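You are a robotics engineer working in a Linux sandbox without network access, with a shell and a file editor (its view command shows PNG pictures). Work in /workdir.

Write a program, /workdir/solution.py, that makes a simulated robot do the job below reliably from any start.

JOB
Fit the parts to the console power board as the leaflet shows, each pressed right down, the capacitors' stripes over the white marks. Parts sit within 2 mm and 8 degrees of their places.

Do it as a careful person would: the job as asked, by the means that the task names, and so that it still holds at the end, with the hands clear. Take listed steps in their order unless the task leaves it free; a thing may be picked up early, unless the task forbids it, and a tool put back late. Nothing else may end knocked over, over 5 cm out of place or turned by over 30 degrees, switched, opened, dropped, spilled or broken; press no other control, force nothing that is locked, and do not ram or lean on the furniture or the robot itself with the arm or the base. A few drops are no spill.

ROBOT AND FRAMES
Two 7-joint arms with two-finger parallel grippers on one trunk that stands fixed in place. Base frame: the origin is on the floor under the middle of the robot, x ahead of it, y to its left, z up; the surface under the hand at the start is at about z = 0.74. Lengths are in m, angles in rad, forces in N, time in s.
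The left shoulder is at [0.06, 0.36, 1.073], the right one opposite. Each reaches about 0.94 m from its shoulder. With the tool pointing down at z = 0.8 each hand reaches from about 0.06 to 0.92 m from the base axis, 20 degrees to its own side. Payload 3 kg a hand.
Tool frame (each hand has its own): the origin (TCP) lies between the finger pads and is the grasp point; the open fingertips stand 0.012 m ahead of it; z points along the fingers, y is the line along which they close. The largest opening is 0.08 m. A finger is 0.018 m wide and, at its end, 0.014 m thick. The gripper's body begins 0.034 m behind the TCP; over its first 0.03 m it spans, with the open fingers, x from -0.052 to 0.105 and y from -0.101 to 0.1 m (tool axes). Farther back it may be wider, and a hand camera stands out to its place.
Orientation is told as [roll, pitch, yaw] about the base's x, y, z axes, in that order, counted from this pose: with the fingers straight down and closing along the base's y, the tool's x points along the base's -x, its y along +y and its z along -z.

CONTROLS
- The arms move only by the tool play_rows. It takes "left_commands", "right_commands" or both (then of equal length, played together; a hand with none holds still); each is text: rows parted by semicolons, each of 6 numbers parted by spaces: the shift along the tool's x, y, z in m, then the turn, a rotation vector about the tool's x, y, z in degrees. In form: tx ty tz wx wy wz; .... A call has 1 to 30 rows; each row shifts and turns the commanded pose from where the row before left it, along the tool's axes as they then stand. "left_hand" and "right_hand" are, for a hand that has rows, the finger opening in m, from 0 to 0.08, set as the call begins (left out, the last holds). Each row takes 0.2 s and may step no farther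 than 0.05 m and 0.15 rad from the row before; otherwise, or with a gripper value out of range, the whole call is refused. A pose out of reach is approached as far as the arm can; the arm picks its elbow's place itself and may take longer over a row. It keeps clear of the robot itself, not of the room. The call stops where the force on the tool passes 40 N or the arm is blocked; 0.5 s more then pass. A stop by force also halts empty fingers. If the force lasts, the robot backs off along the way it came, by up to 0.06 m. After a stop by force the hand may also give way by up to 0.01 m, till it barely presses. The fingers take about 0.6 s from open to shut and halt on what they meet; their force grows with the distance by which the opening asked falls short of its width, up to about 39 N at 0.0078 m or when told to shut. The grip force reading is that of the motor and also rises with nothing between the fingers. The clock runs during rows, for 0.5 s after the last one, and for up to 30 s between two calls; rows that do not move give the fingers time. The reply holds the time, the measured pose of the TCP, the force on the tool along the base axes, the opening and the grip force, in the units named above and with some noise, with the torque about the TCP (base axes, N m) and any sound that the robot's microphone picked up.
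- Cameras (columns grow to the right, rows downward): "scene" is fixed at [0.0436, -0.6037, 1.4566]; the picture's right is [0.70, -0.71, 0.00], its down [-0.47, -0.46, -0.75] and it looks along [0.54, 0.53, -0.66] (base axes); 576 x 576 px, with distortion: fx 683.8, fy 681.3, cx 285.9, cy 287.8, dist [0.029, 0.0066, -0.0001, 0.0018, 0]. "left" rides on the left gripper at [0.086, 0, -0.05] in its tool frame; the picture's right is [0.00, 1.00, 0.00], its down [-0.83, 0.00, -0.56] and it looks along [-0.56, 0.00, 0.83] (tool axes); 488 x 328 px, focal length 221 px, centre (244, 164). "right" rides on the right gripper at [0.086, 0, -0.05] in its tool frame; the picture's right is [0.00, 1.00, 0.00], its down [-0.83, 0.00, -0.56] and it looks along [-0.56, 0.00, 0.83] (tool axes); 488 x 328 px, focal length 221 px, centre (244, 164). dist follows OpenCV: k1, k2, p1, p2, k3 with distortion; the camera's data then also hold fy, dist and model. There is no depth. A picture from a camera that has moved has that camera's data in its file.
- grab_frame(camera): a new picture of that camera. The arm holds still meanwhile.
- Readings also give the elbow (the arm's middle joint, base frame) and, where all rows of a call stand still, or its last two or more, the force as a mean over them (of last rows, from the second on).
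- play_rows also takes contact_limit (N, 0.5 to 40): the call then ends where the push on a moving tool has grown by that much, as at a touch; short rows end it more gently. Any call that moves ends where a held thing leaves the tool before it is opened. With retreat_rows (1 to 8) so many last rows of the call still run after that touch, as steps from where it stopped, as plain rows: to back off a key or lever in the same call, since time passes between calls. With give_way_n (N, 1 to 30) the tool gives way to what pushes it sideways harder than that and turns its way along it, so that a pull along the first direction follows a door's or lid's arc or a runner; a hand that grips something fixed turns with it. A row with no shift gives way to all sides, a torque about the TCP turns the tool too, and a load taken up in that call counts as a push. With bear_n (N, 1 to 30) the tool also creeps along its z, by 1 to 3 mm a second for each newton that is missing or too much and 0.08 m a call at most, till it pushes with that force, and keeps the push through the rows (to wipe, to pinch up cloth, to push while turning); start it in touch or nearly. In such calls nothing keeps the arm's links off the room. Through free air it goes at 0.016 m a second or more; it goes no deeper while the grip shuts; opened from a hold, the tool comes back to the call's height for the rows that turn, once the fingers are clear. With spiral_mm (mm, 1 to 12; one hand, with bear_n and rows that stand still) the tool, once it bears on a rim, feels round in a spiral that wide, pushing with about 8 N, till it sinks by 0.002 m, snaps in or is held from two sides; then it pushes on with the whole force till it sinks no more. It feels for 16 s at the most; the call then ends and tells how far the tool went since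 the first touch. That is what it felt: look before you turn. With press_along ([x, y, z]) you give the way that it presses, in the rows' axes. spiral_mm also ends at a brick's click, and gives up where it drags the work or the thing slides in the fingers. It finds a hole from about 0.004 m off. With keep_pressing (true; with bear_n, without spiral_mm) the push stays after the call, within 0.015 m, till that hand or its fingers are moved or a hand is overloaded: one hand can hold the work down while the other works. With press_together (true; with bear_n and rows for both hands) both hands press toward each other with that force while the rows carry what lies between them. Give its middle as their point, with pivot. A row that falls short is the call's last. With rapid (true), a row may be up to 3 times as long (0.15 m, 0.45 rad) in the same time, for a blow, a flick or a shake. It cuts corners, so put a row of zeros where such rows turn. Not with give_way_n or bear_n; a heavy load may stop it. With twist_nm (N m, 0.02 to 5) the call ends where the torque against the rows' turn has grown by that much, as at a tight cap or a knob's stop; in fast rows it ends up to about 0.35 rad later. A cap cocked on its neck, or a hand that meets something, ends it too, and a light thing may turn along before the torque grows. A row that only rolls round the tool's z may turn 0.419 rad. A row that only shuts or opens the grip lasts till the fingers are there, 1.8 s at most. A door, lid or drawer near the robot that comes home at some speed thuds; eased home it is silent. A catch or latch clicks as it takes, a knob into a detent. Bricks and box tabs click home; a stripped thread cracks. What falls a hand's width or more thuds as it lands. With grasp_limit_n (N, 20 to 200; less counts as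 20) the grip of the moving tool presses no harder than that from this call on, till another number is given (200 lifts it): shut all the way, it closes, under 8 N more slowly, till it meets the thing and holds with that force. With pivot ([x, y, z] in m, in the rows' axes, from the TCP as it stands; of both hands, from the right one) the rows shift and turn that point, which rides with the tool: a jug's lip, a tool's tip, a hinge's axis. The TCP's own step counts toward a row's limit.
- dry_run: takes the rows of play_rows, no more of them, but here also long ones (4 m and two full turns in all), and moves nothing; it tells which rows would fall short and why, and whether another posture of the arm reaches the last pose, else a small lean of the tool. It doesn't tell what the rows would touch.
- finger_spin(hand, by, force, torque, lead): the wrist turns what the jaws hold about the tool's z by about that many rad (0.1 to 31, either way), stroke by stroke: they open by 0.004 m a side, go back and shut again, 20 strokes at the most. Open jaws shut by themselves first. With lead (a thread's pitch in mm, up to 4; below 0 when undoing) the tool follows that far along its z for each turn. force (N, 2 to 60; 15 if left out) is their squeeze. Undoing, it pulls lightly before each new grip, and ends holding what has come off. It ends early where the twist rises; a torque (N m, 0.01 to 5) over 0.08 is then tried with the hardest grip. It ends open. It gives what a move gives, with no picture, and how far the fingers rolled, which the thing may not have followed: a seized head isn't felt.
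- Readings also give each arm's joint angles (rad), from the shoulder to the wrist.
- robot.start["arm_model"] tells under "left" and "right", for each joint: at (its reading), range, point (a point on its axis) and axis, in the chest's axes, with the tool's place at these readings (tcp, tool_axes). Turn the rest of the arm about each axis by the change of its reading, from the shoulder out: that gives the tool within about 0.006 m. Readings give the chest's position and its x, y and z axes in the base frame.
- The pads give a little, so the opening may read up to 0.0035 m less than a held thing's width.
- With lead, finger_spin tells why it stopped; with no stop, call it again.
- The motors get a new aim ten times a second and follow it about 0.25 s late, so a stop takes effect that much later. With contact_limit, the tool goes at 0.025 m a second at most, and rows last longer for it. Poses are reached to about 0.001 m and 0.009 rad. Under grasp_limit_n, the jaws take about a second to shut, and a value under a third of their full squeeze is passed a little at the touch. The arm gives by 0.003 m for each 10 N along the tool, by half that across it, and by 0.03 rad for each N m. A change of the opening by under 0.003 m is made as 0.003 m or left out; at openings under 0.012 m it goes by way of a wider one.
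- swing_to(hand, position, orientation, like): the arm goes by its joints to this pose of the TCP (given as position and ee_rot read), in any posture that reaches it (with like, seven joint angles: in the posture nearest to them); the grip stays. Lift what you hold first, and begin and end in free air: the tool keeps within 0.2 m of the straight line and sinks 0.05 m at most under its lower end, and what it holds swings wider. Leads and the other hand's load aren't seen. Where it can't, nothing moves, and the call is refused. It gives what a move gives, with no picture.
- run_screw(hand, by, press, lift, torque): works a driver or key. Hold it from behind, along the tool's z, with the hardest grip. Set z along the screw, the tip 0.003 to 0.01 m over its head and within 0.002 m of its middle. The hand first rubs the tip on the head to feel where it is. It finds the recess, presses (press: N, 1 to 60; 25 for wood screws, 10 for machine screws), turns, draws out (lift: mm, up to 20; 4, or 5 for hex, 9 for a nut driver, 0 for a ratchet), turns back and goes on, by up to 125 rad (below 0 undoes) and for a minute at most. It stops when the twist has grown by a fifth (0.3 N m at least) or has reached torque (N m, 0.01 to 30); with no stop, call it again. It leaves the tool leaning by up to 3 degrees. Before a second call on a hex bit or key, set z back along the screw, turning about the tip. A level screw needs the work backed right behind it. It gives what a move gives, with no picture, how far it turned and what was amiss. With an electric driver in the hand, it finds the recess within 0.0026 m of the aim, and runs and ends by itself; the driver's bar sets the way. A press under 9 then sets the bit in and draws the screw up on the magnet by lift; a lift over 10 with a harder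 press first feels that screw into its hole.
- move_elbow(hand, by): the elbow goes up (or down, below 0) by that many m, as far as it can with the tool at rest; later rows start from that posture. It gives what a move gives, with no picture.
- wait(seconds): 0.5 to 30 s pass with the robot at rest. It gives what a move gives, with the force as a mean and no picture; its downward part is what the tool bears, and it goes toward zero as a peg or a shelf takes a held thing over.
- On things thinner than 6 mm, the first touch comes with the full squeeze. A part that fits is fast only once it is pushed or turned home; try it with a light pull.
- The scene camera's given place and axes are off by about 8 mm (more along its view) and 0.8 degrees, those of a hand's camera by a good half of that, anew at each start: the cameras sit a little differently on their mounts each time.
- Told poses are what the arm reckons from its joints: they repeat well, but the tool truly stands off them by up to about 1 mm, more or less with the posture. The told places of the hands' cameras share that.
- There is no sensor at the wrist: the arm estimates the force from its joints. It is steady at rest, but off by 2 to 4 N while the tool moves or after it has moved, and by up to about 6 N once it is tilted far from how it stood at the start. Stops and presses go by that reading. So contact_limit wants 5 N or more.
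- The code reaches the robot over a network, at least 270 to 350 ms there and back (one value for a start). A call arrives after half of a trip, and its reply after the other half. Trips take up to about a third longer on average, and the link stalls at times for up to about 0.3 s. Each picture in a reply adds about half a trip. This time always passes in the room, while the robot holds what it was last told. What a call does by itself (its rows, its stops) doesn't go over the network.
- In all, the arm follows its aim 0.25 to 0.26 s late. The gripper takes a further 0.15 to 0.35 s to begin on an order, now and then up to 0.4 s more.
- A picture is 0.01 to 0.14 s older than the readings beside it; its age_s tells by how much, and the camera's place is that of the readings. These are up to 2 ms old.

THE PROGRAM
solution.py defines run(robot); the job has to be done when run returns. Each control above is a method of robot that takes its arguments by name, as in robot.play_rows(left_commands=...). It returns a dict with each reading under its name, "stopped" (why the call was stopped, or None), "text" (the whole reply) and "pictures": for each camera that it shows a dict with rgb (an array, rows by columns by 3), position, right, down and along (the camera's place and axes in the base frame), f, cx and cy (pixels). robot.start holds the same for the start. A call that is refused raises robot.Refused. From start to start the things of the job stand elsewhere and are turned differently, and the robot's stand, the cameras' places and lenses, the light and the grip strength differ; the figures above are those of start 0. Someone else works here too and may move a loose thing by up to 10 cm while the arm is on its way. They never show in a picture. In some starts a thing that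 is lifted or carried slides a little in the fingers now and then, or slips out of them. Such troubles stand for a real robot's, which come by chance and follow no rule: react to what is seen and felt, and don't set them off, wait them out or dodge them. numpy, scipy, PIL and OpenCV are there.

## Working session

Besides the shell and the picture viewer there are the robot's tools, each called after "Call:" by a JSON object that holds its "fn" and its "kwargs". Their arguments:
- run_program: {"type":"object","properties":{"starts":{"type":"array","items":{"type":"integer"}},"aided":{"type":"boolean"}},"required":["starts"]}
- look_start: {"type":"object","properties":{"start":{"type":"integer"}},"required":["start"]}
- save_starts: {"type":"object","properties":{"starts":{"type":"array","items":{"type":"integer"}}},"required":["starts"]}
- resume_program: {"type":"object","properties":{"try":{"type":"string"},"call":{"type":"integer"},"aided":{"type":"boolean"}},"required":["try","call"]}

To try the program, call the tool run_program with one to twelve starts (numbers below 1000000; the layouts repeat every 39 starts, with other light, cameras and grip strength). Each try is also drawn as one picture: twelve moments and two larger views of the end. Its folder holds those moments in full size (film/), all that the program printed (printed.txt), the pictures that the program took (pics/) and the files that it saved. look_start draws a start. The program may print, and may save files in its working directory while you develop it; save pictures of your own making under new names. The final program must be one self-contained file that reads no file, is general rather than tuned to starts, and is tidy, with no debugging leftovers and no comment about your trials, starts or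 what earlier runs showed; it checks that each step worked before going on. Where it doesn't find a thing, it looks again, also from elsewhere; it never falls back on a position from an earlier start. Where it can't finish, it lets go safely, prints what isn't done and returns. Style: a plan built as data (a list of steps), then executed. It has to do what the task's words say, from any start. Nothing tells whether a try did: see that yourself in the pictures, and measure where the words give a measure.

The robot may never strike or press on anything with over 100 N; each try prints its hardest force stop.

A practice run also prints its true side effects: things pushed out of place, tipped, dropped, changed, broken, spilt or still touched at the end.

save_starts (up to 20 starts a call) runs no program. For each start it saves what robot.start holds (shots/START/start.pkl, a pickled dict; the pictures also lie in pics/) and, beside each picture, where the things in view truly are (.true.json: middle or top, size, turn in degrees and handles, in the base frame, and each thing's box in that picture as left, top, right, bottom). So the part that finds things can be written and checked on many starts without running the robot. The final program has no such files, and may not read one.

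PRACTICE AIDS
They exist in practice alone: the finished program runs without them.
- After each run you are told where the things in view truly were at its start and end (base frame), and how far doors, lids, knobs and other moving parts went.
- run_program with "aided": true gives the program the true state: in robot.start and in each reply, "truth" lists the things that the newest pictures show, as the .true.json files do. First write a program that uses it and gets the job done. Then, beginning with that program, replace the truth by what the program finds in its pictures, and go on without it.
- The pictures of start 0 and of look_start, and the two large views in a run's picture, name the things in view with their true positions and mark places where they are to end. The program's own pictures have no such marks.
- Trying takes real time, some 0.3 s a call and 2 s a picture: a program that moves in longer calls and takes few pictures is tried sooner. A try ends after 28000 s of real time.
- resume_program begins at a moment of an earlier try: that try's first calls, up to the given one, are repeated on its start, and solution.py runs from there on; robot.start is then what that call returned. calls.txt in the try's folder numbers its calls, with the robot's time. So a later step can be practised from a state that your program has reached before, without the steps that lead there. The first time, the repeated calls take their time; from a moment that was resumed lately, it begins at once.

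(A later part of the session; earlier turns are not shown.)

```bash
cd /workdir && cat src/50_search.py src/60_solids.py src/65_arms.py
```

```text
# ------------------------------------------------------------------ searching for loose parts

CELL = 1.5 * MM
LAYER = 3 * MM
DIRECTIONS = 6
NAMES = list(MATERIALS)


def resting_turns(kind):
    """The orientations, up to a turn about the vertical, in which a part can rest."""
    on_side = [frame(X, Z), frame(X, -Z), frame(X, Y), frame(X, -Y)]
    if kind.either_way:
        on_side = on_side[::2]
    if min(kind.size) < 0.5 * max(kind.size) and not kind.round:
        on_side = [R for R in on_side if abs(R[2, np.argmin(kind.size)]) > 0.5]
    return on_side + [np.eye(3), turn(X, 180)]


class Template:
    """A resting part seen from above: points with their materials, and points on its edges."""

    def __init__(self, kind, rotation):
        corners = kind.shape.corners @ rotation.T
        low, high = corners.min(0), corners.max(0)
        self.rest = pose(-np.r_[(low + high)[:2] / 2, low[2]], rotation)
        self.yaws = np.arange(0, 180 if kind.either_way and abs(rotation[2, 2]) > 0.5 else 360, 12)
        fine, half = 3, 20
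        above = pose((0, 0, 2.0), np.diag([1.0, -1, -1]))
        lens = np.array([2.0 / CELL, half, half])
        labels, nearness = draw(kind.shape, inverse(above) @ self.rest, lens, (0, 0, 2 * half, 2 * half), fine)
        channel = np.array([-1] + [NAMES.index(name) for name in kind.shape.materials])[labels]
        height = np.clip(2.0 - 1 / np.maximum(nearness, 1e-6), 0, high[2] - low[2]).astype(np.float32)
        if kind.round and abs(rotation[2, 2]) < 0.5:
            height = np.minimum(height, 0.75 * height.max())
        rows, columns = np.indices(labels.shape)
        plane = np.dstack([(columns + 0.5) / fine - 0.5 - half, half + 0.5 - (rows + 0.5) / fine]) * CELL

        pins = channel == NAMES.index("pin")
        inside = (channel >= 0) & (((rows % 6 == 1) & (columns % 6 == 1)) | (pins & (rows % 3 == 1) & (columns % 3 == 1)))
        self.areas = np.column_stack([plane[inside], height[inside]])
        self.channels = channel[inside]
        self.area_weights = np.where(pins[inside], 4.5, 9.0).astype(np.float32)

        relief = blurred(np.dstack([channel == c for c in np.unique(channel)] + [height / (5 * MM)]).astype(np.float32), 1)
        gx, gy = cv2.Sobel(relief, -1, 1, 0), -cv2.Sobel(relief, -1, 0, 1)
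        strength = np.sum(gx ** 2 + gy ** 2, -1)
        free = strength > 6
        chosen = []
        for row, column in sorted(zip(*np.nonzero(free)), key=lambda at: -strength[at]):
            if free[row, column]:
                chosen.append((row, column))
                free[max(row - 3, 0):row + 4, max(column - 3, 0):column + 4] = False
        chosen = tuple(np.transpose(chosen[::2]))
        self.edges = np.column_stack([plane[chosen], cv2.dilate(height, np.ones((5, 5), np.uint8))[chosen]])
        self.normals = 0.5 * np.degrees(np.arctan2(2 * np.sum(gx * gy, -1), np.sum(gx ** 2 - gy ** 2, -1)))[chosen]
        self.total = self.area_weights.sum() + EDGE_WEIGHT * len(self.edges)


EDGE_WEIGHT = 14.0
SHADES = 40


@cache
def templates(name):
    return [Template(KINDS[name], rotation) for rotation in resting_turns(KINDS[name])]


@cache
def material_table():
    """For every colour: how much better each material explains it than the mat or the table does."""
    levels = (np.arange(SHADES, dtype=np.float32) + 0.5) ** 1.5 * (2.2 / SHADES ** 1.5)
    seen = np.stack(np.meshgrid(levels, levels, levels, indexing="ij"), -1).reshape(-1, 3)
    costs = np.column_stack([mismatch(seen * 1.6, nearest_shade(seen, name, 0.02) * 1.6) for name in NAMES])
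    ground = costs[:, :2].min(1, keepdims=True)
    return np.column_stack([ground - costs, ground]).astype(np.float32)


def material_scores(image, on_pad):
    """The table's rows for each pixel; black counts as ground where a pad is expected."""
    bins = np.minimum(SHADES * (np.maximum(image, 0) / 2.2) ** (1 / 1.5), SHADES - 1).astype(np.int32)
    scores = material_table()[(bins[..., 0] * SHADES + bins[..., 1]) * SHADES + bins[..., 2]]
    return scores - (on_pad * np.maximum(scores[..., NAMES.index("black")], 0))[..., None]


def edge_scores(image):
    """How clearly an edge of each direction runs through each pixel."""
    image = np.log(image + 0.15)
    gx, gy = cv2.Sobel(image, -1, 1, 0, scale=0.25), cv2.Sobel(image, -1, 0, 1, scale=0.25)
    xx, xy, yy = (np.sum(a * b, -1, keepdims=True) for a, b in ((gx, gx), (gx, gy), (gy, gy)))
    twice = np.radians(np.arange(DIRECTIONS, dtype=np.float32) * 360 / DIRECTIONS)
    return np.maximum((xx - yy) * np.cos(twice) + 2 * xy * np.sin(twice), -0.3 * (xx + yy)) / (xx + yy + 0.06) - 0.2


def evidence(views, centre, half, floor, layers):
    """Material and edge scores on level planes round a point, averaged over the views that see it."""
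    count = 2 * half + 1
    total = np.zeros((layers, count, count, len(NAMES) + 1 + DIRECTIONS), np.float32)
    weight = np.zeros((layers, count, count, 1), np.float32)
    across = np.arange(-half, half + 1) * CELL
    grid = np.stack(np.meshgrid(floor + np.arange(layers) * LAYER, centre[1] + across, centre[0] + across, indexing="ij")[::-1], -1)
    for view in views:
        on_pad = view.ground == GROUNDS.index("pad")
        image = np.dstack([blurred(view.colours, 0.7), view.hidden + 1, on_pad]).astype(np.float32)
        flat = np.vstack([view.flat(image, pose((0, 0, floor + layer * LAYER)), centre, (half * CELL,) * 2, CELL)
                          for layer in range(layers)])
        depths = ((grid - view.camera[:3, 3]) @ view.camera[:3, 2]).reshape(flat.shape[:2])
        seen = (flat[..., 3] > 0.99) & ((flat[..., 3] - 1) * depths < 1)
        seen = cv2.erode(seen.astype(np.uint8), np.ones((3, 3), np.uint8))
        scores = np.dstack([material_scores(flat[..., :3], flat[..., 4]), edge_scores(flat[..., :3])])
        total += (scores * seen[..., None]).reshape(total.shape)
        weight += seen.reshape(weight.shape)
    return total / np.maximum(weight, 1)


def propose(names, views, centre, reach, levels):
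    """Rough resting poses for kinds of parts near a point, best first: (score, name, pose).

    `levels` are the heights of what a part may rest on there."""
    radius = int(np.ceil(reach / CELL))
    half = radius + 18
    floor = min(levels)
    layers = int((max(levels) - floor + 45 * MM) / LAYER) + 1
    volume = evidence(views, centre, half, floor, layers)
    strides = np.array(volume.strides[:3])[::-1] // volume.itemsize
    steps = np.array([(i, j) for i in range(-radius, radius + 1) for j in range(-radius, radius + 1)])
    bases = (steps + half) @ strides[:2]
    values = volume.ravel()
    found = []
    for name, level in itertools.product(names, levels):
        for template in templates(name):
            points = np.vstack([template.areas, template.edges])
            weights = np.r_[template.area_weights, np.full(len(template.edges), EDGE_WEIGHT, np.float32)]
            spins = np.array([turn(Z, yaw) for yaw in template.yaws])
            cells = np.round((points @ spins.transpose(0, 2, 1) + (0, 0, level - floor)) / (CELL, CELL, LAYER))
            bins = np.round((template.normals + template.yaws[:, None]) * DIRECTIONS / 180) % DIRECTIONS
            channels = np.hstack([np.tile(template.channels, (len(spins), 1)), len(NAMES) + 1 + bins])
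            offsets = (cells @ strides + channels).astype(np.int32)
            sparse = np.flatnonzero(np.all((steps + radius) % 2 == 0, axis=1))
            scores = values[bases[sparse, None, None] + offsets] @ weights
            for _ in range(2):
                step, spin = np.unravel_index(np.argmax(scores), scores.shape)
                scores[:, (spin + np.arange(-3, 4)) % len(spins)] = -np.inf
                near = np.flatnonzero(np.abs(steps - steps[sparse[step]]).max(1) <= 1)
                close = (spin + np.arange(-1, 2)) % len(spins)
                exact = values[bases[near, None, None] + offsets[close]] @ weights
                step, spin = np.unravel_index(np.argmax(exact), exact.shape)
                T = pose((*(centre + steps[near[step]] * CELL), level), spins[close[spin]]) @ template.rest
                found.append((exact.max() / template.total ** 0.4, name, T))
    return sorted(found, key=lambda item: -item[0])


# --------------------------------------------------------------------------------- clearances

FAR = 30 * MM


@dataclass
class Solids:
    """Boxes, and cylinders about their own z axis, for checking clearances."""
    centres: np.ndarray
    axes: np.ndarray
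    halves: np.ndarray
    round: np.ndarray

    def __add__(self, other):
        return Solids(*(np.concatenate(pair) for pair in zip(vars(self).values(), vars(other).values())))

    def __getitem__(self, index):
        return Solids(*(column[index] for column in vars(self).values()))

    def at(self, poses):
        """The solids at one pose, or at each of several."""
        poses = np.reshape(poses, (-1, 1, 4, 4))
        centres = (poses[..., :3, :3] @ self.centres[..., None])[..., 0] + poses[..., :3, 3]
        return Solids(centres.reshape(-1, 3), (poses[..., :3, :3] @ self.axes).reshape(-1, 3, 3),
                      np.tile(self.halves, (len(poses), 1)), np.tile(self.round, len(poses)))

    def reach(self, directions):
        """How far each solid reaches from its centre along each of its directions."""
        spans = np.abs(directions @ self.axes) * self.halves[:, None]
        return np.where(self.round[:, None], np.hypot(spans[..., 0], spans[..., 1]) + spans[..., 2], spans.sum(-1))


def solid(x, y, z, round=False):
    """One solid from its extents in mm; a side given as one number reaches that far both ways."""
    ends = np.array([(-side, side) if np.isscalar(side) else side for side in (x, y, z)]) * MM
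    return Solids(ends.mean(1)[None], np.eye(3)[None], np.diff(ends).T / 2, np.array([round]))


NOTHING = solid(0, 0, 0)[:0]


def gaps(moving, poses, fixed, far=FAR):
    """For each pose of the moving solids, a lower bound of their distance to the fixed ones, `far` at most."""
    placed = moving.at(poses)
    if not len(placed.round):
        return np.zeros(0)
    spans = placed.reach(np.eye(3))
    low, high = (placed.centres - spans).min(0) - far, (placed.centres + spans).max(0) + far
    fixed = fixed[np.all(np.abs(fixed.centres - (low + high) / 2) < fixed.reach(np.eye(3)) + (high - low) / 2, 1)]
    result = np.full(len(placed.round), far)
    apart = np.abs(placed.centres[:, None] - fixed.centres)
    apart -= spans[:, None] + fixed.reach(np.eye(3))
    first, second = np.nonzero(apart.max(-1) < far)
    for start in range(0, len(first), 4000):
        a, b = placed[first[start:start + 4000]], fixed[second[start:start + 4000]]
        offset = (b.centres - a.centres)[:, None]
        own, other = a.axes.transpose(0, 2, 1), b.axes.transpose(0, 2, 1)
        radial = [offset - np.sum(offset * axes[:, 2:], -1, keepdims=True) * axes[:, 2:] for axes in (own, other)]
        directions = np.concatenate([own, other, *radial, np.cross(own[:, :, None], other[:, None]).reshape(-1, 9, 3)], 1)
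        length = np.linalg.norm(directions, axis=-1)
        spaces = np.abs(np.sum(directions * offset, -1)) - a.reach(directions) - b.reach(directions)
        spaces = np.where(length > 1e-4, spaces / np.maximum(length, 1e-4), -1)
        np.minimum.at(result, first[start:start + 4000], spaces.max(1))
    return result.reshape(-1, len(moving.round)).min(1)


HAND_BODY = (solid(21, 101, (-97, -34)) + solid((-52, -22), 15, (-80, -45))
             + solid((72, 106), 15, (-78, -47)) + solid((20, 75), 15, (-88, -58))
             + solid(45, 45, (-230, -97), round=True) + solid(22, 101, (-140, -97)))


@cache
def finger_solids(opening, narrowest=None, spare=0.0):
    """The room that the fingers take at one opening, or on their way to a narrower one; `spare` widens them."""
    outer, inner = opening / MM / 2, (opening if narrowest is None else narrowest) / MM / 2
    fingers = NOTHING
    for side in (1, -1):
        for half, start, end, z in ((8.8, 0, 14.4, (-6, 12)), (9.5, 0, 20.3, (-16, -6)), (10.5, 6, 26, (-34, -16))):
            fingers += solid(half + spare / MM, sorted((side * (inner + start), side * (outer + end))), z)
    return fingers


@cache
def part_solids(name, with_pins=True):
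    kind = KINDS[name]
    body = solid(kind.size[0] / 2, kind.size[1] / 2, (0, kind.size[2]), kind.round)
    (x0, y0), (x1, y1) = np.min(kind.pins, 0) - 0.8, np.max(kind.pins, 0) + 0.8
    return body + solid((x0, x1), (y0, y1), (-PIN_LENGTH, 0)) if with_pins else body

# --------------------------------------------------------------------------------------- arms

OPEN = 0.08
CAMERA_PLACE = np.array([0.086, 0.0, -0.05])
CAMERA_AXIS = np.array([-0.5625, 0.0, 0.8268])


class Trouble(Exception):
    """A step did not go as planned."""


class Chain:
    """The joints of one arm, to tell beforehand what it can reach."""

    def __init__(self, model, chest):
        self.zero = np.array(model["at"])
        self.low, self.high = np.transpose(model["range"])
        self.low[3] = 0.5
        self.points = apply(chest, model["point"])
        self.axes = np.array(model["axis"]) @ chest[:3, :3].T
        self.axes /= np.linalg.norm(self.axes, axis=1, keepdims=True)
        self.home = chest @ pose(model["tcp"], frame(model["tool_axes"][2], model["tool_axes"][0]))

    def forward(self, joints):
        """The tool's pose and its Jacobian."""
        R, shift = np.eye(3), np.zeros(3)
        axes, points = np.empty((2, 7, 3))
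        for i, angle in enumerate(joints - self.zero):
            axes[i], points[i] = R @ self.axes[i], R @ self.points[i] + shift
            R = R @ cv2.Rodrigues(self.axes[i] * angle)[0]
            shift = points[i] - R @ self.points[i]
        T = pose(shift, R) @ self.home
        return T, np.vstack([np.cross(axes, T[:3, 3] - points).T, axes.T])

    def follow(self, joints, path):
        """The joint angles at the end of a path of poses, or None if the arm cannot follow it."""
        for goal in path:
            for _ in range(8):
                T, J = self.forward(joints)
                error = np.r_[goal[:3, 3] - T[:3, 3], cv2.Rodrigues(goal[:3, :3] @ T[:3, :3].T)[0].ravel()]
                if np.linalg.norm(error) < 4e-3:
                    break
                ease = np.clip(np.minimum(joints - self.low, self.high - joints) / 0.4, 0.15, 1)
                pull = -0.15 * joints * (np.arange(7) == 2)
                step = pull + ease * (J.T @ np.linalg.solve((J * ease) @ J.T + 2e-4 * np.eye(6), error - J @ pull))
                joints = np.clip(joints + step / max(1, np.abs(step).max() / 0.5), self.low + 0.06, self.high - 0.06)
            else:
                return None
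        return joints

    def strain(self, joints):
        """From 0 in an easy posture to about 1 at the end of a joint's range."""
        room = np.minimum(joints - self.low, self.high - joints) / np.r_[np.full(6, 0.5), 0.25]
        return np.sum(np.clip(1 - room, 0, 1) ** 2)


def yaw_and_lean(T):
    """A tool's orientation as a turn about the vertical (degrees) and a lean (rotation vector)."""
    axis = np.cross(-Z, T[:3, 2])
    lean = axis * np.arctan2(np.linalg.norm(axis), -T[2, 2]) / max(np.linalg.norm(axis), 1e-9)
    level = cv2.Rodrigues(-lean)[0] @ T[:3, :3] @ FINGERS_DOWN
    return np.degrees(np.arctan2(level[1, 0], level[0, 0])), lean


def nearest_turn(angle, near):
    return near + (angle - near + 180) % 360 - 180


def straight(start, goal, stride=0.035, twist=7.0):
    """Poses along the straight way to a goal, the start left out."""
    count = int(max(1, np.ceil(distance(start, goal) / stride), np.ceil(angle_between(start, goal) / twist)))
    return [between(start, goal, (i + 1) / count) for i in range(count)]


class Arm:
    """One arm: its newest readings, its aim, its camera's calibration and what it holds."""

    def __init__(self, hand, start):
        self.hand = hand
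        self.side = SIDE[hand]
        self.chain = Chain(start["arm_model"][hand], pose(start["chest position"], np.transpose(start["chest axes"])))
        self.park = pose((0.50, 0.45 * self.side, 1.01), pointing())
        self.mount = np.eye(4)
        self.card = None
        self.load = None            # the part that it holds, posed in the tool frame
        self.span = OPEN            # the opening at which the fingers met that part
        self.read(start)
        self.aim = self.tool
        self.rest = self.chain.follow(self.joints, straight(self.tool, self.park))

    def read(self, reply):
        rotation = Rotation.from_euler("xyz", reply[f"{self.hand}_ee_rot"]).as_matrix() @ FINGERS_DOWN
        self.tool = pose(reply[f"{self.hand}_position"], rotation)
        self.joints = np.array(reply[f"{self.hand}_joint angles"])
        self.opening = reply[f"{self.hand}_opening"]
        self.force = np.array(reply[f"{self.hand}_contact_force"])

    def solids(self):
        """The hand with its load, in the tool frame."""
        hand = HAND_BODY + finger_solids(self.opening)
        return hand + part_solids(self.load.name).at(self.load.pose) if self.load else hand

    def bearing(self, T):
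        x, y, _ = T[:3, 3] - self.chain.points[0]
        return np.degrees(np.arctan2(y, x))

    def sweep(self, start, wrist, goal, stride=0.035, twist=7.0):
        """Poses from a start, with that angle of the last joint, to a goal, turning as the wrist allows."""
        (yaw0, lean0), (yaw1, lean1) = yaw_and_lean(start), yaw_and_lean(goal)
        middle = (self.chain.low[6] + self.chain.high[6]) / 2
        yaw0 = nearest_turn(yaw0, self.bearing(start) + self.side * np.degrees(wrist))
        yaw1 = nearest_turn(yaw1, self.bearing(goal) + self.side * np.degrees(middle))
        turning = np.hypot(yaw1 - yaw0, np.degrees(np.linalg.norm(lean1 - lean0)))
        count = int(max(1, np.ceil(distance(start, goal) / stride), np.ceil(turning / twist)))
        return [pose(start[:3, 3] + share * (goal[:3, 3] - start[:3, 3]),
                     cv2.Rodrigues(lean0 + share * (lean1 - lean0))[0] @ pointing(yaw0 + share * (yaw1 - yaw0)))
                for share in np.arange(1, count + 1) / count]

    def strain_at(self, goal):
        """How awkward a pose is for this arm; infinite if it is out of reach or too far on the other's side."""
        if self.side * apply(goal, [(0, 0, 0), (0, 0, -0.2)])[:, 1].mean() < -0.22:
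            return np.inf
        joints = self.rest.copy()
        joints[0] -= self.side * np.radians(self.bearing(goal) - self.bearing(self.park))
        joints = self.chain.follow(joints, self.sweep(self.chain.forward(joints)[0], joints[6], goal, 0.12, 25))
        return np.inf if joints is None else self.chain.strain(joints)


class Rig:
    """The robot: moves along lists of poses, works the fingers and takes pictures."""

    def __init__(self, robot):
        self.robot = robot
        self.arms = {hand: Arm(hand, robot.start) for hand in HANDS}
        self.lost_at = None         # where a part was last known to be before it went missing

    def other(self, arm):
        return self.arms[OTHER[arm.hand]]

    def take(self, reply):
        for arm in self.arms.values():
            arm.read(reply)
            if distance(arm.tool, arm.aim) > 6 * MM or angle_between(arm.tool, arm.aim) > 2.5:
                arm.aim = arm.tool
        for arm in self.arms.values():
            if arm.load and arm.opening < 0.5 * arm.span:
                arm.load, arm.aim, self.lost_at = None, arm.tool, arm.tool[:3, 3]
                raise Trouble(f"the part slipped out of the {arm.hand} hand")
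        return reply

    def play(self, arm, path, opening=None, **options):
        """Send the tool through the poses, one row each, and return the last reply."""
        if opening is not None:
            options[f"{arm.hand}_hand"] = float(np.clip(opening, 0, OPEN))
        for first in range(0, len(path), 30):
            rows = []
            for goal in path[first:first + 30]:
                step = to_vector(inverse(arm.aim) @ goal)
                rows.append(" ".join(f"{value:.6f}" for value in (*step[:3], *np.degrees(step[3:]))))
                arm.aim = goal
            try:
                reply = self.take(self.robot.play_rows(**{f"{arm.hand}_commands": "; ".join(rows)}, **options))
            except self.robot.Refused as refusal:
                arm.aim = arm.tool
                raise Trouble(f"the robot refused a move: {refusal}") from refusal
            if reply["stopped"] or "bear_n" in options or arm.aim is arm.tool:
                arm.aim = arm.tool
                break
        return reply

    def move(self, arm, path, opening=None, **options):
        """Follow a path through free air and make sure that the tool got to its end."""
        reply = self.play(arm, [*path, path[-1]], opening, **options)
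        if reply["stopped"]:
            raise Trouble(f"the {arm.hand} arm was stopped: {reply['stopped']}")
        if distance(arm.tool, path[-1]) > 6 * MM or angle_between(arm.tool, path[-1]) > 2.5:
            raise Trouble(f"the {arm.hand} arm fell short of its goal")

    def slide(self, arm, goal, stride=0.01, **options):
        self.move(arm, straight(arm.aim, goal, stride), **options)

    def settle(self, arm, goal):
        """Take out what friction in the joints has left between the tool and a pose close by."""
        for _ in range(2):
            if distance(arm.tool, goal) > 0.6 * MM or angle_between(arm.tool, goal) > 0.5:
                before = to_vector(inverse(goal) @ arm.tool)  # DBG
                arm.aim = arm.tool
                self.play(arm, [goal])
                trace("    settle", before * [1e3, 1e3, 1e3, 57, 57, 57], to_vector(inverse(goal) @ arm.tool) * [1e3, 1e3, 1e3, 57, 57, 57])  # DBG

    def grip(self, arm, opening):
        """Set the fingers and wait until they are there."""
        self.play(arm, [arm.aim] * 5, opening)

    def look(self, arm, even_out=True):
        picture = self.robot.grab_frame(camera=arm.hand)["pictures"][arm.hand]
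        told = pose(picture["position"], frame(picture["along"], picture["right"]))
        view = View(arm.hand, picture["rgb"], np.array([picture["f"], picture["cx"], picture["cy"]]),
                    told, told @ arm.mount, arm.tool, arm.opening)
        view.hidden = finger_nearness(view, view.tool, view.opening)
        if arm.card is not None:
            view.colours = balanced(view.rgb, arm.card, even_out)
        return view


def viewpoint(target, away, rotation):
    """The tool pose, so turned, at which its camera looks straight at a point from that far away."""
    return pose(target - rotation @ (CAMERA_PLACE + away * CAMERA_AXIS), rotation)
```

```bash
cd /workdir && cat src/70_bench.py src/75_grasps.py
```

```text
# ---------------------------------------------------------------------------------- the bench

PAD_BOXES = [((x - width / 2, x + width / 2), (y - depth / 2, y + depth / 2), (0, 9)) for (x, y), (width, depth) in PADS]
MAT_BOX, TICKET_BOX = (330, 150, (-8, 0)), ((-319, -241), (140, 151), (0, 47))
TRAY_SOLIDS = sum((solid(*sides) for sides in PAD_BOXES + [MAT_BOX, TICKET_BOX]), solid(900, (-178, 600), (-40, -8)))
TRAY_SHAPE = Shape([face for sides in PAD_BOXES for face in box(*sides, "pad")] + box(*MAT_BOX, "mat")
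                   + box(*TICKET_BOX, "other") + box((-462, 500), (-173, 330), (-9, -8), "table"))
BOARD_SOLIDS = solid(119, 69, (-18, 1))
BOARD_SHAPE = Shape(box(112, 63, (-1, 0), "board") + box(121, 71, (-18, -8), "other") + box(116, 66, (-8, -1), "other"))
LEAFLET_LEAN = pose(rotation=turn(X, -20))
LEAFLET_SOLIDS = solid(210, (0, 6), (0, 282)).at(LEAFLET_LEAN) + solid(210, (0, 193), (0, 8))
LEAFLET_SHAPE = Shape(prism(0, [(-3, 0), (195, 0), (96, 268)], -212, 212, "other"))


@dataclass(eq=False)
class Part:
    """A part: its kind, and its pose in the frame of the base or of the tool that holds it."""
    name: str
    pose: np.ndarray
    gain: float = 0.0
    share: float = 0.0

    @property
    def middle(self):
        return apply(self.pose, KINDS[self.name].middle)

    @property
    def credible(self):
        return self.gain > 15 and self.share > 0.45 * KINDS[self.name].distinct


def fitted_part(name, T, views, **options):
    """The part at the pose near T that fits the pictures best."""
    T, scores = fit_shape(KINDS[name].shape, T, views, **options)
    gain, cover = scores.sum(0)
    return Part(name, T, gain / max(1, np.count_nonzero(scores[:, 1])), gain / max(cover, 1.0))


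def refined(part, views, **options):
    return fitted_part(part.name, part.pose, views, stages=(1, 0.5, 0, 0, 0), **options)


def best_way_round(part, views, **options):
    """The part as it is, or turned in one of the ways that look nearly alike, whichever fits the pictures best."""
    kind = KINDS[part.name]
    angles = range(45, 360, 45) if kind.round else () if kind.either_way else (180,)
    turns = [turn(Z, angle) for angle in angles] + [turn(X, 180), turn(Y, 180)]
    about = [part.pose @ pose(kind.middle) @ pose(rotation=R) @ pose(-kind.middle) for R in turns]
    rivals = [fitted_part(part.name, T, views, stages=(1, 0.5, 0), **options) for T in about]
    rival = refined(max(rivals, key=lambda other: other.gain), views, **options)
    trace("    ways", round(part.gain), [round(other.gain) for other in rivals], round(rival.gain), round(angle_between(rival.pose, part.pose)))  # DBG
    return max(part, rival, key=lambda other: other.gain)


def align(guess, inner, outer, views, images, reach):
    """The pose on the table at which the images are highest at `inner` points and lowest at `outer` ones."""
    for step, count, twist in ((6 * MM, round(reach / (6 * MM)), 2.0), (2 * MM, 3, 0.8), (0.7 * MM, 2, 0.25)):
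        shifts = np.arange(-count, count + 1) * step
        poses = guess @ np.array([pose((x, y, 0), turn(Z, yaw)) for yaw in np.arange(-2, 3) * twist
                                  for x in shifts for y in shifts])
        sides = [points @ poses[:, :3, :3].transpose(0, 2, 1) + poses[:, None, :3, 3] for points in (inner, outer)]
        scores = np.zeros(len(poses))
        for view, image in zip(views, images):
            (high, seen), (low, also_seen) = (view.sample(image, points) for points in sides)
            scores += np.sum(np.tanh(high - low) * (seen & also_seen), 1)
        guess = poses[np.argmax(scores)]
    return guess


class Bench:
    """What is known of the things on the table."""

    def __init__(self, board):
        self.board = board
        self.tray = board @ pose((0, -40 * MM, -BOARD_HEIGHT))
        self.leaflet = board @ pose((0, 118.5 * MM, -BOARD_HEIGHT - MAT_THICKNESS))
        self.leaflet_found = False
        self.loose = []
        self.fitted = []

    def seat(self, place):
        """The pose of the part that belongs on a footprint."""
        return self.board @ pose((*np.array(PLACES[place][1]) * MM, 0))

    def fixtures(self):
        shifts = [0.0] if self.leaflet_found else [-0.12, 0.12]
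        solids = (TRAY_SOLIDS.at(self.tray) + BOARD_SOLIDS.at(self.board)
                  + LEAFLET_SOLIDS.at([self.leaflet @ pose(shift * X) for shift in shifts]))
        for place in self.fitted:
            solids += part_solids(PLACES[place][0], False).at(self.seat(place))
        return solids

    def obstacles(self, but=None):
        return sum((part_solids(part.name).at(part.pose) for part in self.loose if part is not but), self.fixtures())

    def locate_tray(self, views):
        """The tray, by its dark pads on the green mat."""
        sides = np.array([(1, 0), (-1, 0), (0, 1), (0, -1)])
        inner, outer = (np.array([[*np.add(middle, side * (np.array(size) / 2 + margin)), height]
                                  for middle, size in PADS for side in sides]) * MM
                        for margin, height in ((-2, 9), (2, 0)))
        images = [-2.5 * blurred(view.colours[..., 1], 1.2) for view in views]
        self.tray = align(self.tray, inner, outer, views, images, 0.05)

    def locate_leaflet(self, views):
        """The leaflet, by its white margin."""
        inner, outer = (apply(LEAFLET_LEAN, np.array(
            [(side * (210 + margin), 0, height) for side in (-1, 1) for height in range(10, 150, 12)]
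            + [(along, 0, 2 - margin) for along in range(-200, 201, 25)]) * MM) for margin in (-4, 4))
        images = [6 * np.log(blurred(view.rgb[..., 0] + np.float32(20), 0.8)) for view in views]
        self.leaflet = align(self.leaflet, inner, outer, views, images, 0.11)
        self.leaflet_found = True

    def backdrop(self, view):
        """Note in a view what it shows where no loose part lies, and what may hide one."""
        things = [(TRAY_SHAPE, self.tray), (BOARD_SHAPE, self.board), (LEAFLET_SHAPE, self.leaflet)]
        things += [(KINDS[PLACES[place][0]].shape, self.seat(place)) for place in self.fitted]
        window = (0, 0, *view.rgb.shape[1::-1])
        ground, nearest = np.zeros(view.rgb.shape[:2], np.uint8), np.zeros(view.rgb.shape[:2], np.float32)
        for shape, T in things:
            labels, nearness = draw(shape, inverse(view.camera) @ T, view.lens, window)
            codes = np.array([0] + [GROUNDS.index(name if name in GROUNDS else "other") for name in shape.materials], np.uint8)
            ground, nearest = np.where(nearness > nearest, codes[labels], ground), np.maximum(nearness, nearest)
        flat = np.isin(ground, [GROUNDS.index(name) for name in ("table", "mat", "board")])
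        view.hidden = np.maximum(view.hidden, np.where(flat, 0, nearest / (1 + 4 * MM * nearest)))
        view.ground = ground.copy()
        for name, width in (("other", 7), ("pad", 3)):
            code = GROUNDS.index(name)
            view.ground[cv2.dilate((ground == code).astype(np.uint8), np.ones((width, width), np.uint8)) > 0] = code
        return view

    def levels(self, point):
        """The heights of what a part may rest on at a point."""
        x, y, _ = apply(inverse(self.tray), point)
        inside_mat = min(TRAY_HALF - np.abs([x, y]))
        inside_board = min(BOARD_HALF - np.abs(apply(inverse(self.board), point)[:2]))
        on_pad = any(np.all(np.abs((x, y) - np.array(middle) * MM) < (np.array(size) / 2 + 6) * MM) for middle, size in PADS)
        choices = ((-MAT_THICKNESS, inside_mat < 8 * MM), (0.0, inside_mat > -12 * MM and inside_board < 8 * MM),
                   (PAD_HEIGHT, on_pad), (BOARD_HEIGHT, inside_board > -8 * MM))
        return [self.tray[2, 3] + height for height, possible in choices if possible]

    def oddities(self, views, centre, half):
        """Points of the table at which the views show something that is not accounted for."""
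        step, heights = 2 * MM, (2 * MM, 9 * MM, 16 * MM)
        plain = [GROUNDS.index(name) for name in ("table", "mat", "pad")]
        total = 0
        for view in views:
            smooth = blurred(view.colours, 0.7)
            odd = material_scores(smooth, view.ground == GROUNDS.index("pad"))[..., -1]
            ripple = blurred(np.abs(smooth[..., 1] - blurred(smooth[..., 1], 3)), 1.5)
            bare = cv2.erode((view.ground == GROUNDS.index("table")).astype(np.uint8), np.ones((9, 9), np.uint8))
            odd = np.maximum(odd, bare * np.minimum(4 * ripple, 0.6))
            for part in self.loose:
                labels = draw(KINDS[part.name].shape, inverse(view.camera) @ part.pose, view.lens, (0, 0, *odd.shape[::-1]))[0]
                odd[cv2.dilate(labels, np.ones((7, 7), np.uint8)) > 0] = 0
            usable = np.isin(view.ground, plain) & (view.hidden * (view.camera[2, 3] - self.tray[2, 3] - 0.03) < 1)
            image = np.dstack([odd * usable, usable]).astype(np.float32)
            total += np.array([view.flat(image, self.tray @ pose(height * Z), centre, half, step) for height in heights])
        level = np.max([blurred(layer[..., 0] / np.maximum(layer[..., 1], 0.9), 2) for layer in total], 0)
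        rows, columns = np.nonzero((level == cv2.dilate(level, np.ones((13, 13), np.uint8))) & (level > 0.2))
        order = np.argsort(-level[rows, columns])
        spots = np.column_stack([columns, rows])[order] * step + centre - half
        return apply(self.tray, np.column_stack([spots, np.full(len(spots), 8 * MM)]))

    @staticmethod
    def best_views(views, point, count=4):
        """The nearest views that show a point and the space round it."""
        around = point + 12 * MM * np.array([X, Y, -X, -Y]) + 4 * MM * Z
        good = [view for view in views if view.sample(view.ground, around)[1].sum() >= 3]
        return sorted(good, key=lambda view: np.sum((view.camera[:3, 3] - point) ** 2) / (view.camera[2, 3] - point[2]))[:count]

    def identify(self, names, views, point, reach):
        """The kind and pose of part that explains the views round a point best."""
        proposals = propose(names, views, point[:2], reach, self.levels(point))
        kinds = list(dict.fromkeys(name for _, name, _ in proposals))[:4]
        tries = [item for rank, kind in enumerate(kinds)
                 for item in [item for item in proposals if item[1] == kind][:(3, 2, 2, 1)[rank]]]
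        rough = sorted((fitted_part(name, T, views, stages=(1.5, 1.5, 1, 0.5, 0)) for _, name, T in tries),
                       key=lambda part: -part.gain)
        return max((refined(part, views) for part in rough[:2]), key=lambda part: part.gain)

    def can_rest(self, part):
        """Whether a part lies on the fixed things, neither deep inside them nor in the air."""
        fixed = self.fixtures()
        return (gaps(part_solids(part.name, False), part.pose, fixed)[0] > -5 * MM
                and gaps(part_solids(part.name), part.pose, fixed)[0] < 6 * MM)

    def clashes(self, part):
        """The loose parts that would share their room with this one."""
        body = part_solids(part.name, False)
        return [other for other in self.loose
                if gaps(body, part.pose, part_solids(other.name, False).at(other.pose))[0] < -4 * MM]

    def discover(self, views, centre, half):
        """Add the parts that the views show in a region of the tray's frame and that are not yet known."""
        for spot in self.oddities(views, np.asarray(centre), np.asarray(half)):
            near = self.best_views(views, spot)
            if not near or any(np.linalg.norm((part.middle - spot)[:2]) < 16 * MM for part in self.loose):
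                continue
            part = self.identify(self.wanted(), near, spot, 12 * MM)
            trace("  spot", spot * 1e3, len(near), part.name, part.middle * 1e3, round(part.gain), round(part.share, 2))  # DBG
            rivals = self.clashes(part)
            if part.credible and self.can_rest(part) and all(part.gain > rival.gain for rival in rivals):
                self.loose = [other for other in self.loose if other not in rivals] + [part]

    def review(self, views, target):
        """Check the parts round a target against new, close views; return the target as it now lies, or None."""
        point = target.middle
        self.loose = [part for part in self.loose if part is not target]
        for part in list(self.loose):
            near = self.best_views(views, part.middle)
            if near and np.linalg.norm(part.middle - point) < 0.08:
                fresh = fitted_part(part.name, part.pose, near, stages=(1, 0.5, 0) if len(near) > 1 else ())
                self.loose.remove(part)
                self.loose += [fresh] if fresh.credible else []
        near, found = self.best_views(views, point), None
        if len(near) > 1:
            kept = fitted_part(target.name, target.pose, near)
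            found = max(kept, self.identify(self.wanted(), near, point, 7 * MM), key=lambda part: part.gain)
            found = best_way_round(refined(found, near), near)
            trace("  review", target.name, "->", found.name, found.middle * 1e3, found.pose[2, :3], round(kept.gain), round(found.gain), round(found.share, 2))  # DBG
        if found and found.credible and self.can_rest(found):
            self.loose = [part for part in self.loose if part not in self.clashes(found)] + [found]
        self.discover(views, apply(inverse(self.tray), point)[:2], (0.09, 0.09))
        return found if found in self.loose and found.name == target.name else None

    def wanted(self):
        """The kinds of the parts that are not yet fitted."""
        return list(dict.fromkeys(kind for place, (kind, _) in PLACES.items() if place not in self.fitted))

# ---------------------------------------------------------------------------- choosing grasps

TIP = 12 * MM
NARROWEST = 13 * MM                         # the gripper takes a detour to any opening below this
PICK_PLAYS = ((7 * MM, 0.0), (5 * MM, 0.15), (3 * MM, 0.5), (2 * MM, 1.2))    # room beside each finger, and its cost
SEAT_PLAYS = ((5 * MM, 0.0), (3.5 * MM, 0.15), (2.2 * MM, 0.5))
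SET_DOWN_COST = 2.5
APPROACH = 45 * MM                          # the last, straight stretch of the way to a grasp


@dataclass(eq=False)
class Grasp:
    """A way to hold a part: the tool's pose in the part's frame."""
    pose: np.ndarray
    width: float
    hold: float                 # from 0 to 1, how much of the pads bears on the part
    cost: float = 0.0
    opening: float = OPEN       # before it is taken, or after it is let go


class Flat:
    """A pair of opposite sides of a part: a frame midway between them, whose y is the closing direction."""

    def __init__(self, extents, rotation, cost=0.0):
        self.half = extents.reach(rotation.T)[0]
        self.frame = pose(extents.centres[0], rotation)
        self.width = round(2 * self.half[1], 4)
        self.cost = cost

    def grasps(self, directions, points):
        """Grasps with the fingers at these angles from straight down the part, and these grasp points (x, z)."""
        poses = np.array([pose((x, 0, z), turn(Y, angle) @ FINGERS_DOWN) for angle, (x, z) in zip(directions, points)])
        return [Grasp(self.frame @ T, self.width, hold, self.cost) for T, hold in zip(poses, self.hold(poses))]

    def hold(self, poses):
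        """How well pads at these poses in this frame cover the sides, if they come down a little amiss."""
        steps = (np.arange(12) + 0.5) / 6 - 1
        points = np.array([(x, 0, z) for x in steps * self.half[0] for z in steps * self.half[2]])
        x, _, z = np.moveaxis((points - poses[:, None, :3, 3]) @ poses[:, :3, :3], -1, 0) / MM
        inside = np.clip(np.minimum(6.5 - np.abs(x), np.minimum(9.5 - z, z + 6)) / 2 + 0.5, 0, 1)
        area = 4 * self.half[0] * self.half[2] / MM ** 2
        return np.minimum(inside.mean(1) * area / min(110, 0.42 * area), 1)


def side_flat(kind, angle):
    rotation = turn(Z, angle)
    if kind.round:
        return Flat(solid(1, kind.size[0] / 2, (1, kind.size[2])).at(pose(rotation=rotation)), rotation)
    extents = solid(*kind.flats[round(angle / 90 + 1) % 2])
    return Flat(extents, rotation, 0.4 * (extents.reach(rotation.T)[0, 0] < 4 * MM))


def side_flats(kind):
    return [side_flat(kind, angle) for angle in range(0, 360, 15 if kind.round else 90)]


def end_flats(kind, up):
    """The top of a lying part and the tips of its pins."""
    angle = np.degrees(np.arctan2(up[1], up[0]))
    up = turn(Z, angle if kind.round else 90 * round(angle / 90)) @ X
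    extents = solid(kind.size[0] / 2, kind.size[1] / 2, (-PIN_LENGTH, kind.size[2]), kind.round)
    return [Flat(extents, frame(up, np.cross(side * Z, up)), 1.5) for side in (1, -1)]


@cache
def top_grasps(name):
    """Grasps from the top of a part, upright or leaning a little."""
    grasps = []
    for flat in side_flats(KINDS[name]):
        for lean in (0, 20, -20):
            back = turn(Y, lean)[[0, 2], 2]
            points = [(0, flat.half[2] - cover * MM + 3 * MM) + 9 * MM * back for cover in np.arange(4.5, 19.1, 1.5)]
            for grasp in flat.grasps([lean] * len(points), points):
                grasp.cost += 2.5 * (1 - grasp.hold) + 3 * (grasp.hold < 0.35) + 0.05 * abs(lean) + 4 * grasp.pose[2, 3]
                grasps += [grasp] if grasp.hold > 0.15 else []
    return grasps


def table_grasps(part):
    """Grasps that come down on a part as it lies."""
    kind, down = KINDS[part.name], -part.pose[2, :3]
    flats = side_flats(kind)
    if kind.round and abs(down[2]) < 0.9:
        flats = [side_flat(kind, np.degrees(np.arctan2(down[1], down[0])) + roll) for roll in (0, 10, -10, 180, 170, 190)]
    if abs(down[2]) < 0.5:
        flats += end_flats(kind, -down)
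    grasps = []
    for flat in flats:
        x, y, z = down @ flat.frame[:3, :3]
        if abs(y) > 0.5:
            continue
        plumb = np.degrees(np.arctan2(-x, -z))
        square = 90 * round(plumb / 90)
        across, along = (flat.half[[0, 2]] if square % 180 == 0 else flat.half[[2, 0]])
        sideways, back = turn(Y, square)[[0, 2]][:, [0, 2]].T
        offsets = np.arange(-across - 4 * MM, across + 4.1 * MM, 1.5 * MM) if square % 180 else np.arange(-2, 3) * 3 * MM
        if kind.round and square % 180 == 0:
            offsets = [0.0]
        depths = np.array([8, 6, 4.5, 3] if along < 2 * MM else [17, 14, 12, 10.5, 9, 7.5, 6, 4.5, 3.5]) * MM
        depths = depths[depths < max(2 * along, 9 * MM)] - (0 if along < 2 * MM else along)
        for lean in (0, 12, -12, 24, -24, 36, -36):
            if abs(square + lean - plumb) > 40:
                continue
            shaft = 9 * MM * turn(Y, square + lean)[[0, 2], 2]
            points = [offset * sideways + (3 * MM - depth) * back + shaft for offset in offsets for depth in depths]
            for grasp, offset in zip(flat.grasps([square + lean] * len(points), points), np.repeat(offsets, len(depths))):
                grasp.cost += (1.2 * (1 - grasp.hold) + 0.012 * abs(lean) + 0.008 * abs(square + lean - plumb) + 2 * abs(y)
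                               + (0 if square % 180 else 60 * abs(offset)))
                grasps += [grasp] if grasp.hold > 0.22 else []
    return grasps


def with_room(grasps, part_pose, obstacles, plays, margin=1.4 * MM):
    """Those grasps for which the hand has room at a pose of the part, each with the opening that there is room for."""
    kept = []
    for width in {grasp.width for grasp in grasps}:
        group = [grasp for grasp in grasps if grasp.width == width]
        poses = part_pose @ np.array([grasp.pose for grasp in group])
        body = gaps(HAND_BODY, poses, obstacles, 10 * MM)
        left = np.flatnonzero(body > margin + 2.6 * MM)
        for play, cost in plays:
            opening = max(width + 2 * play, NARROWEST)
            fingers = finger_solids(opening, width, max(0.5 * play - 1.5 * MM, 0.0))
            free = gaps(fingers, poses[left], obstacles, 2 * MM) > margin
            kept += [replace(group[i], cost=group[i].cost + cost + 80 * (10 * MM - body[i]), opening=opening) for i in left[free]]
            left = left[~free]
    return sorted(kept, key=lambda grasp: grasp.cost)


def within_reach(arm, grasps, part_pose):
    """The grasps that an arm can reach, and leave upward, with the strain added to their cost."""
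    strains, kept = {}, []
    for grasp in grasps:
        T = part_pose @ grasp.pose
        key = tuple(np.round(T[:3, :3], 2).ravel())
        if key not in strains:
            strains[key] = max(arm.strain_at(shifted(T, lift * Z)) for lift in (-5 * MM, 0.06))
        kept += [replace(grasp, cost=grasp.cost + 1.5 * strains[key])] if np.isfinite(strains[key]) else []
    return sorted(kept, key=lambda grasp: grasp.cost)


def seats(bench, place):
    """The poses in which a part is right on its footprint."""
    halves = (0, 180) if KINDS[PLACES[place][0]].either_way else (0,)
    return [bench.seat(place) @ pose(rotation=turn(Z, half)) for half in halves]


def seatings(bench, arm, place, grasps, margin=1.4 * MM):
    """The ways in which an arm can set a part on its footprint with these grasps: (grasp, seat), best first."""
    upright = [grasp for grasp in grasps if grasp.pose[2, 2] < -0.87 - 30 * (margin - 1.4 * MM)]
    ways = [(grasp, seat) for seat in seats(bench, place)
            for grasp in within_reach(arm, with_room(upright, seat, bench.obstacles(), SEAT_PLAYS, margin), seat)]
    return sorted(ways, key=lambda way: way[0].cost)


def best_pair(giving, taking, margin):
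    """The cheapest grasps of two hands on one part that leave each other room: (cost, giving, taking)."""
    best = (np.inf, None, None)
    giving = [grasp for grasp in giving if grasp.pose[2, 2] > -0.5 and abs(grasp.pose[2, 1]) < 0.5]
    for width in {grasp.width for grasp in giving}:
        group = [grasp for grasp in giving if grasp.width == width]
        poses, costs = np.array([grasp.pose for grasp in group]), np.array([grasp.cost for grasp in group])
        fingers = finger_solids(max(width + 7 * MM, NARROWEST), width)
        for second in taking:
            left = np.flatnonzero(costs + second.cost < best[0])
            opening = max(second.width + 8 * MM, NARROWEST)
            other = finger_solids(opening, second.width).at(second.pose)
            left = left[gaps(fingers[[0, 3]], poses[left], other[[0, 3]], 2 * margin) > margin][:60]
            other += HAND_BODY.at(second.pose)
            left = left[gaps(fingers, poses[left], other, 2 * margin) > margin]
            left = left[gaps(HAND_BODY, poses[left], other, 3 * margin) > 2 * margin]
            if len(left):
                best = (costs[left[0]] + second.cost, group[left[0]], replace(second, opening=opening))
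    return best


class Planner:
    """Chooses the hand and the grasp with which to take a part for one footprint."""

    def __init__(self, bench, arms, place):
        self.bench, self.arms, self.place = bench, arms, place
        self.detour = SET_DOWN_COST         # of laying the part down and taking it anew
        self.finals = {arm.hand: [grasp for grasp, _ in seatings(bench, arm, place, top_grasps(PLACES[place][0]))]
                       for arm in arms}

    def choose(self, part, only=None):
        """The cheapest way to begin: (cost, arm, grasp); the cost is infinite if the part cannot be taken."""
        roomy = with_room(table_grasps(part), part.pose, self.bench.obstacles(part), PICK_PLAYS)
        options = [(np.inf, None, None)]
        for arm in [only] if only else self.arms:
            grasps = within_reach(arm, roomy, part.pose)
            if not grasps:
                continue
            options.append((self.detour + grasps[0].cost, arm, grasps[0]))
            keen = [replace(grasp, cost=grasp.cost + 1.3 * (1 - grasp.hold) + 2.5 * np.hypot(*grasp.pose[:2, 2]))
                    for grasp in grasps]
            for direct, _ in seatings(self.bench, arm, self.place, keen)[:1]:
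                options.append((direct.cost, arm, next(grasp for grasp in grasps if grasp.pose is direct.pose)))
            cost, giving, _ = best_pair(grasps, self.finals[OTHER[arm.hand]], 2.6 * MM)
            options.append((cost, arm, giving))
        return min(options, key=lambda option: option[0])

    def cost(self, part, T):
        """What it would cost to take a part if it lay at another pose."""
        home, part.pose = part.pose, T
        cost = self.choose(part)[0]
        part.pose = home
        return cost


def meeting_pose(bench, giver, giving, taker, taking):
    """A pose of a part in the air at which two arms can hold it with these grasps, or None."""
    inward, outward = giving.pose[:3, 2], taking.pose[:3, 2]
    across, down = outward - inward, outward + inward
    ups = [-down] if np.linalg.norm(down) > 0.7 else [turn(across / np.linalg.norm(across), angle) @ taking.pose[:3, 0]
                                                      for angle in range(0, 360, 45)]
    tilts = [(0, 0, 0)] + [(a, b, c) for a in (0, 20, -20) for b in (0, -25, 15) for c in (0, 25, -25) if a or b or c]
    obstacles, best = bench.obstacles(), (np.inf, None)
    for (roll, pitch, swing), up in itertools.product(tilts, ups):
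        penalty = 0.004 * (abs(roll) + abs(pitch) + abs(swing))
        rotation = turn(Z, swing) @ turn(Y, pitch) @ turn(X, roll) @ frame(giver.side * Y, Z) @ frame(across, up).T
        for height in (0.10, 0.14, 0.18):
            T = pose(apply(bench.tray, (0, -0.06, height)) - rotation @ taking.pose[:3, 3], rotation)
            ends = [(arm, T @ grasp.pose @ pose(-back * Z)) for arm, grasp in ((giver, giving), (taker, taking))
                    for back in (0, APPROACH)]
            wrists = [apply(end, -0.21 * Z)[2] - bench.tray[2, 3] for _, end in ends]
            if min(wrists) < 0.17 or gaps(HAND_BODY, [end for _, end in ends], obstacles).min() < 20 * MM:
                continue
            cost = penalty + 4 * (height - 0.10) + 3 * max(0.0, 0.24 - min(wrists))
            for arm, end in ends:
                cost += 0.5 * arm.strain_at(end) if cost < best[0] else np.inf
            best = min(best, (cost, T), key=lambda option: option[0])
            break
    return best[1]


def resting_grips(load):
    """Tool orientations in which a held part would lie flat on the table."""
    directions = [side * axis for axis in load.pose[:3, :3].T for side in (1, -1)]
    if KINDS[load.name].round:
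        directions[:4] = [frame(directions[4], Z + 1e-6 * X)[:, 0]]
    down = max(directions, key=lambda direction: direction[2])
    return [pointing(yaw) @ frame(down, X).T for yaw in (0, 90, -90, 45, -45, 180)]
```

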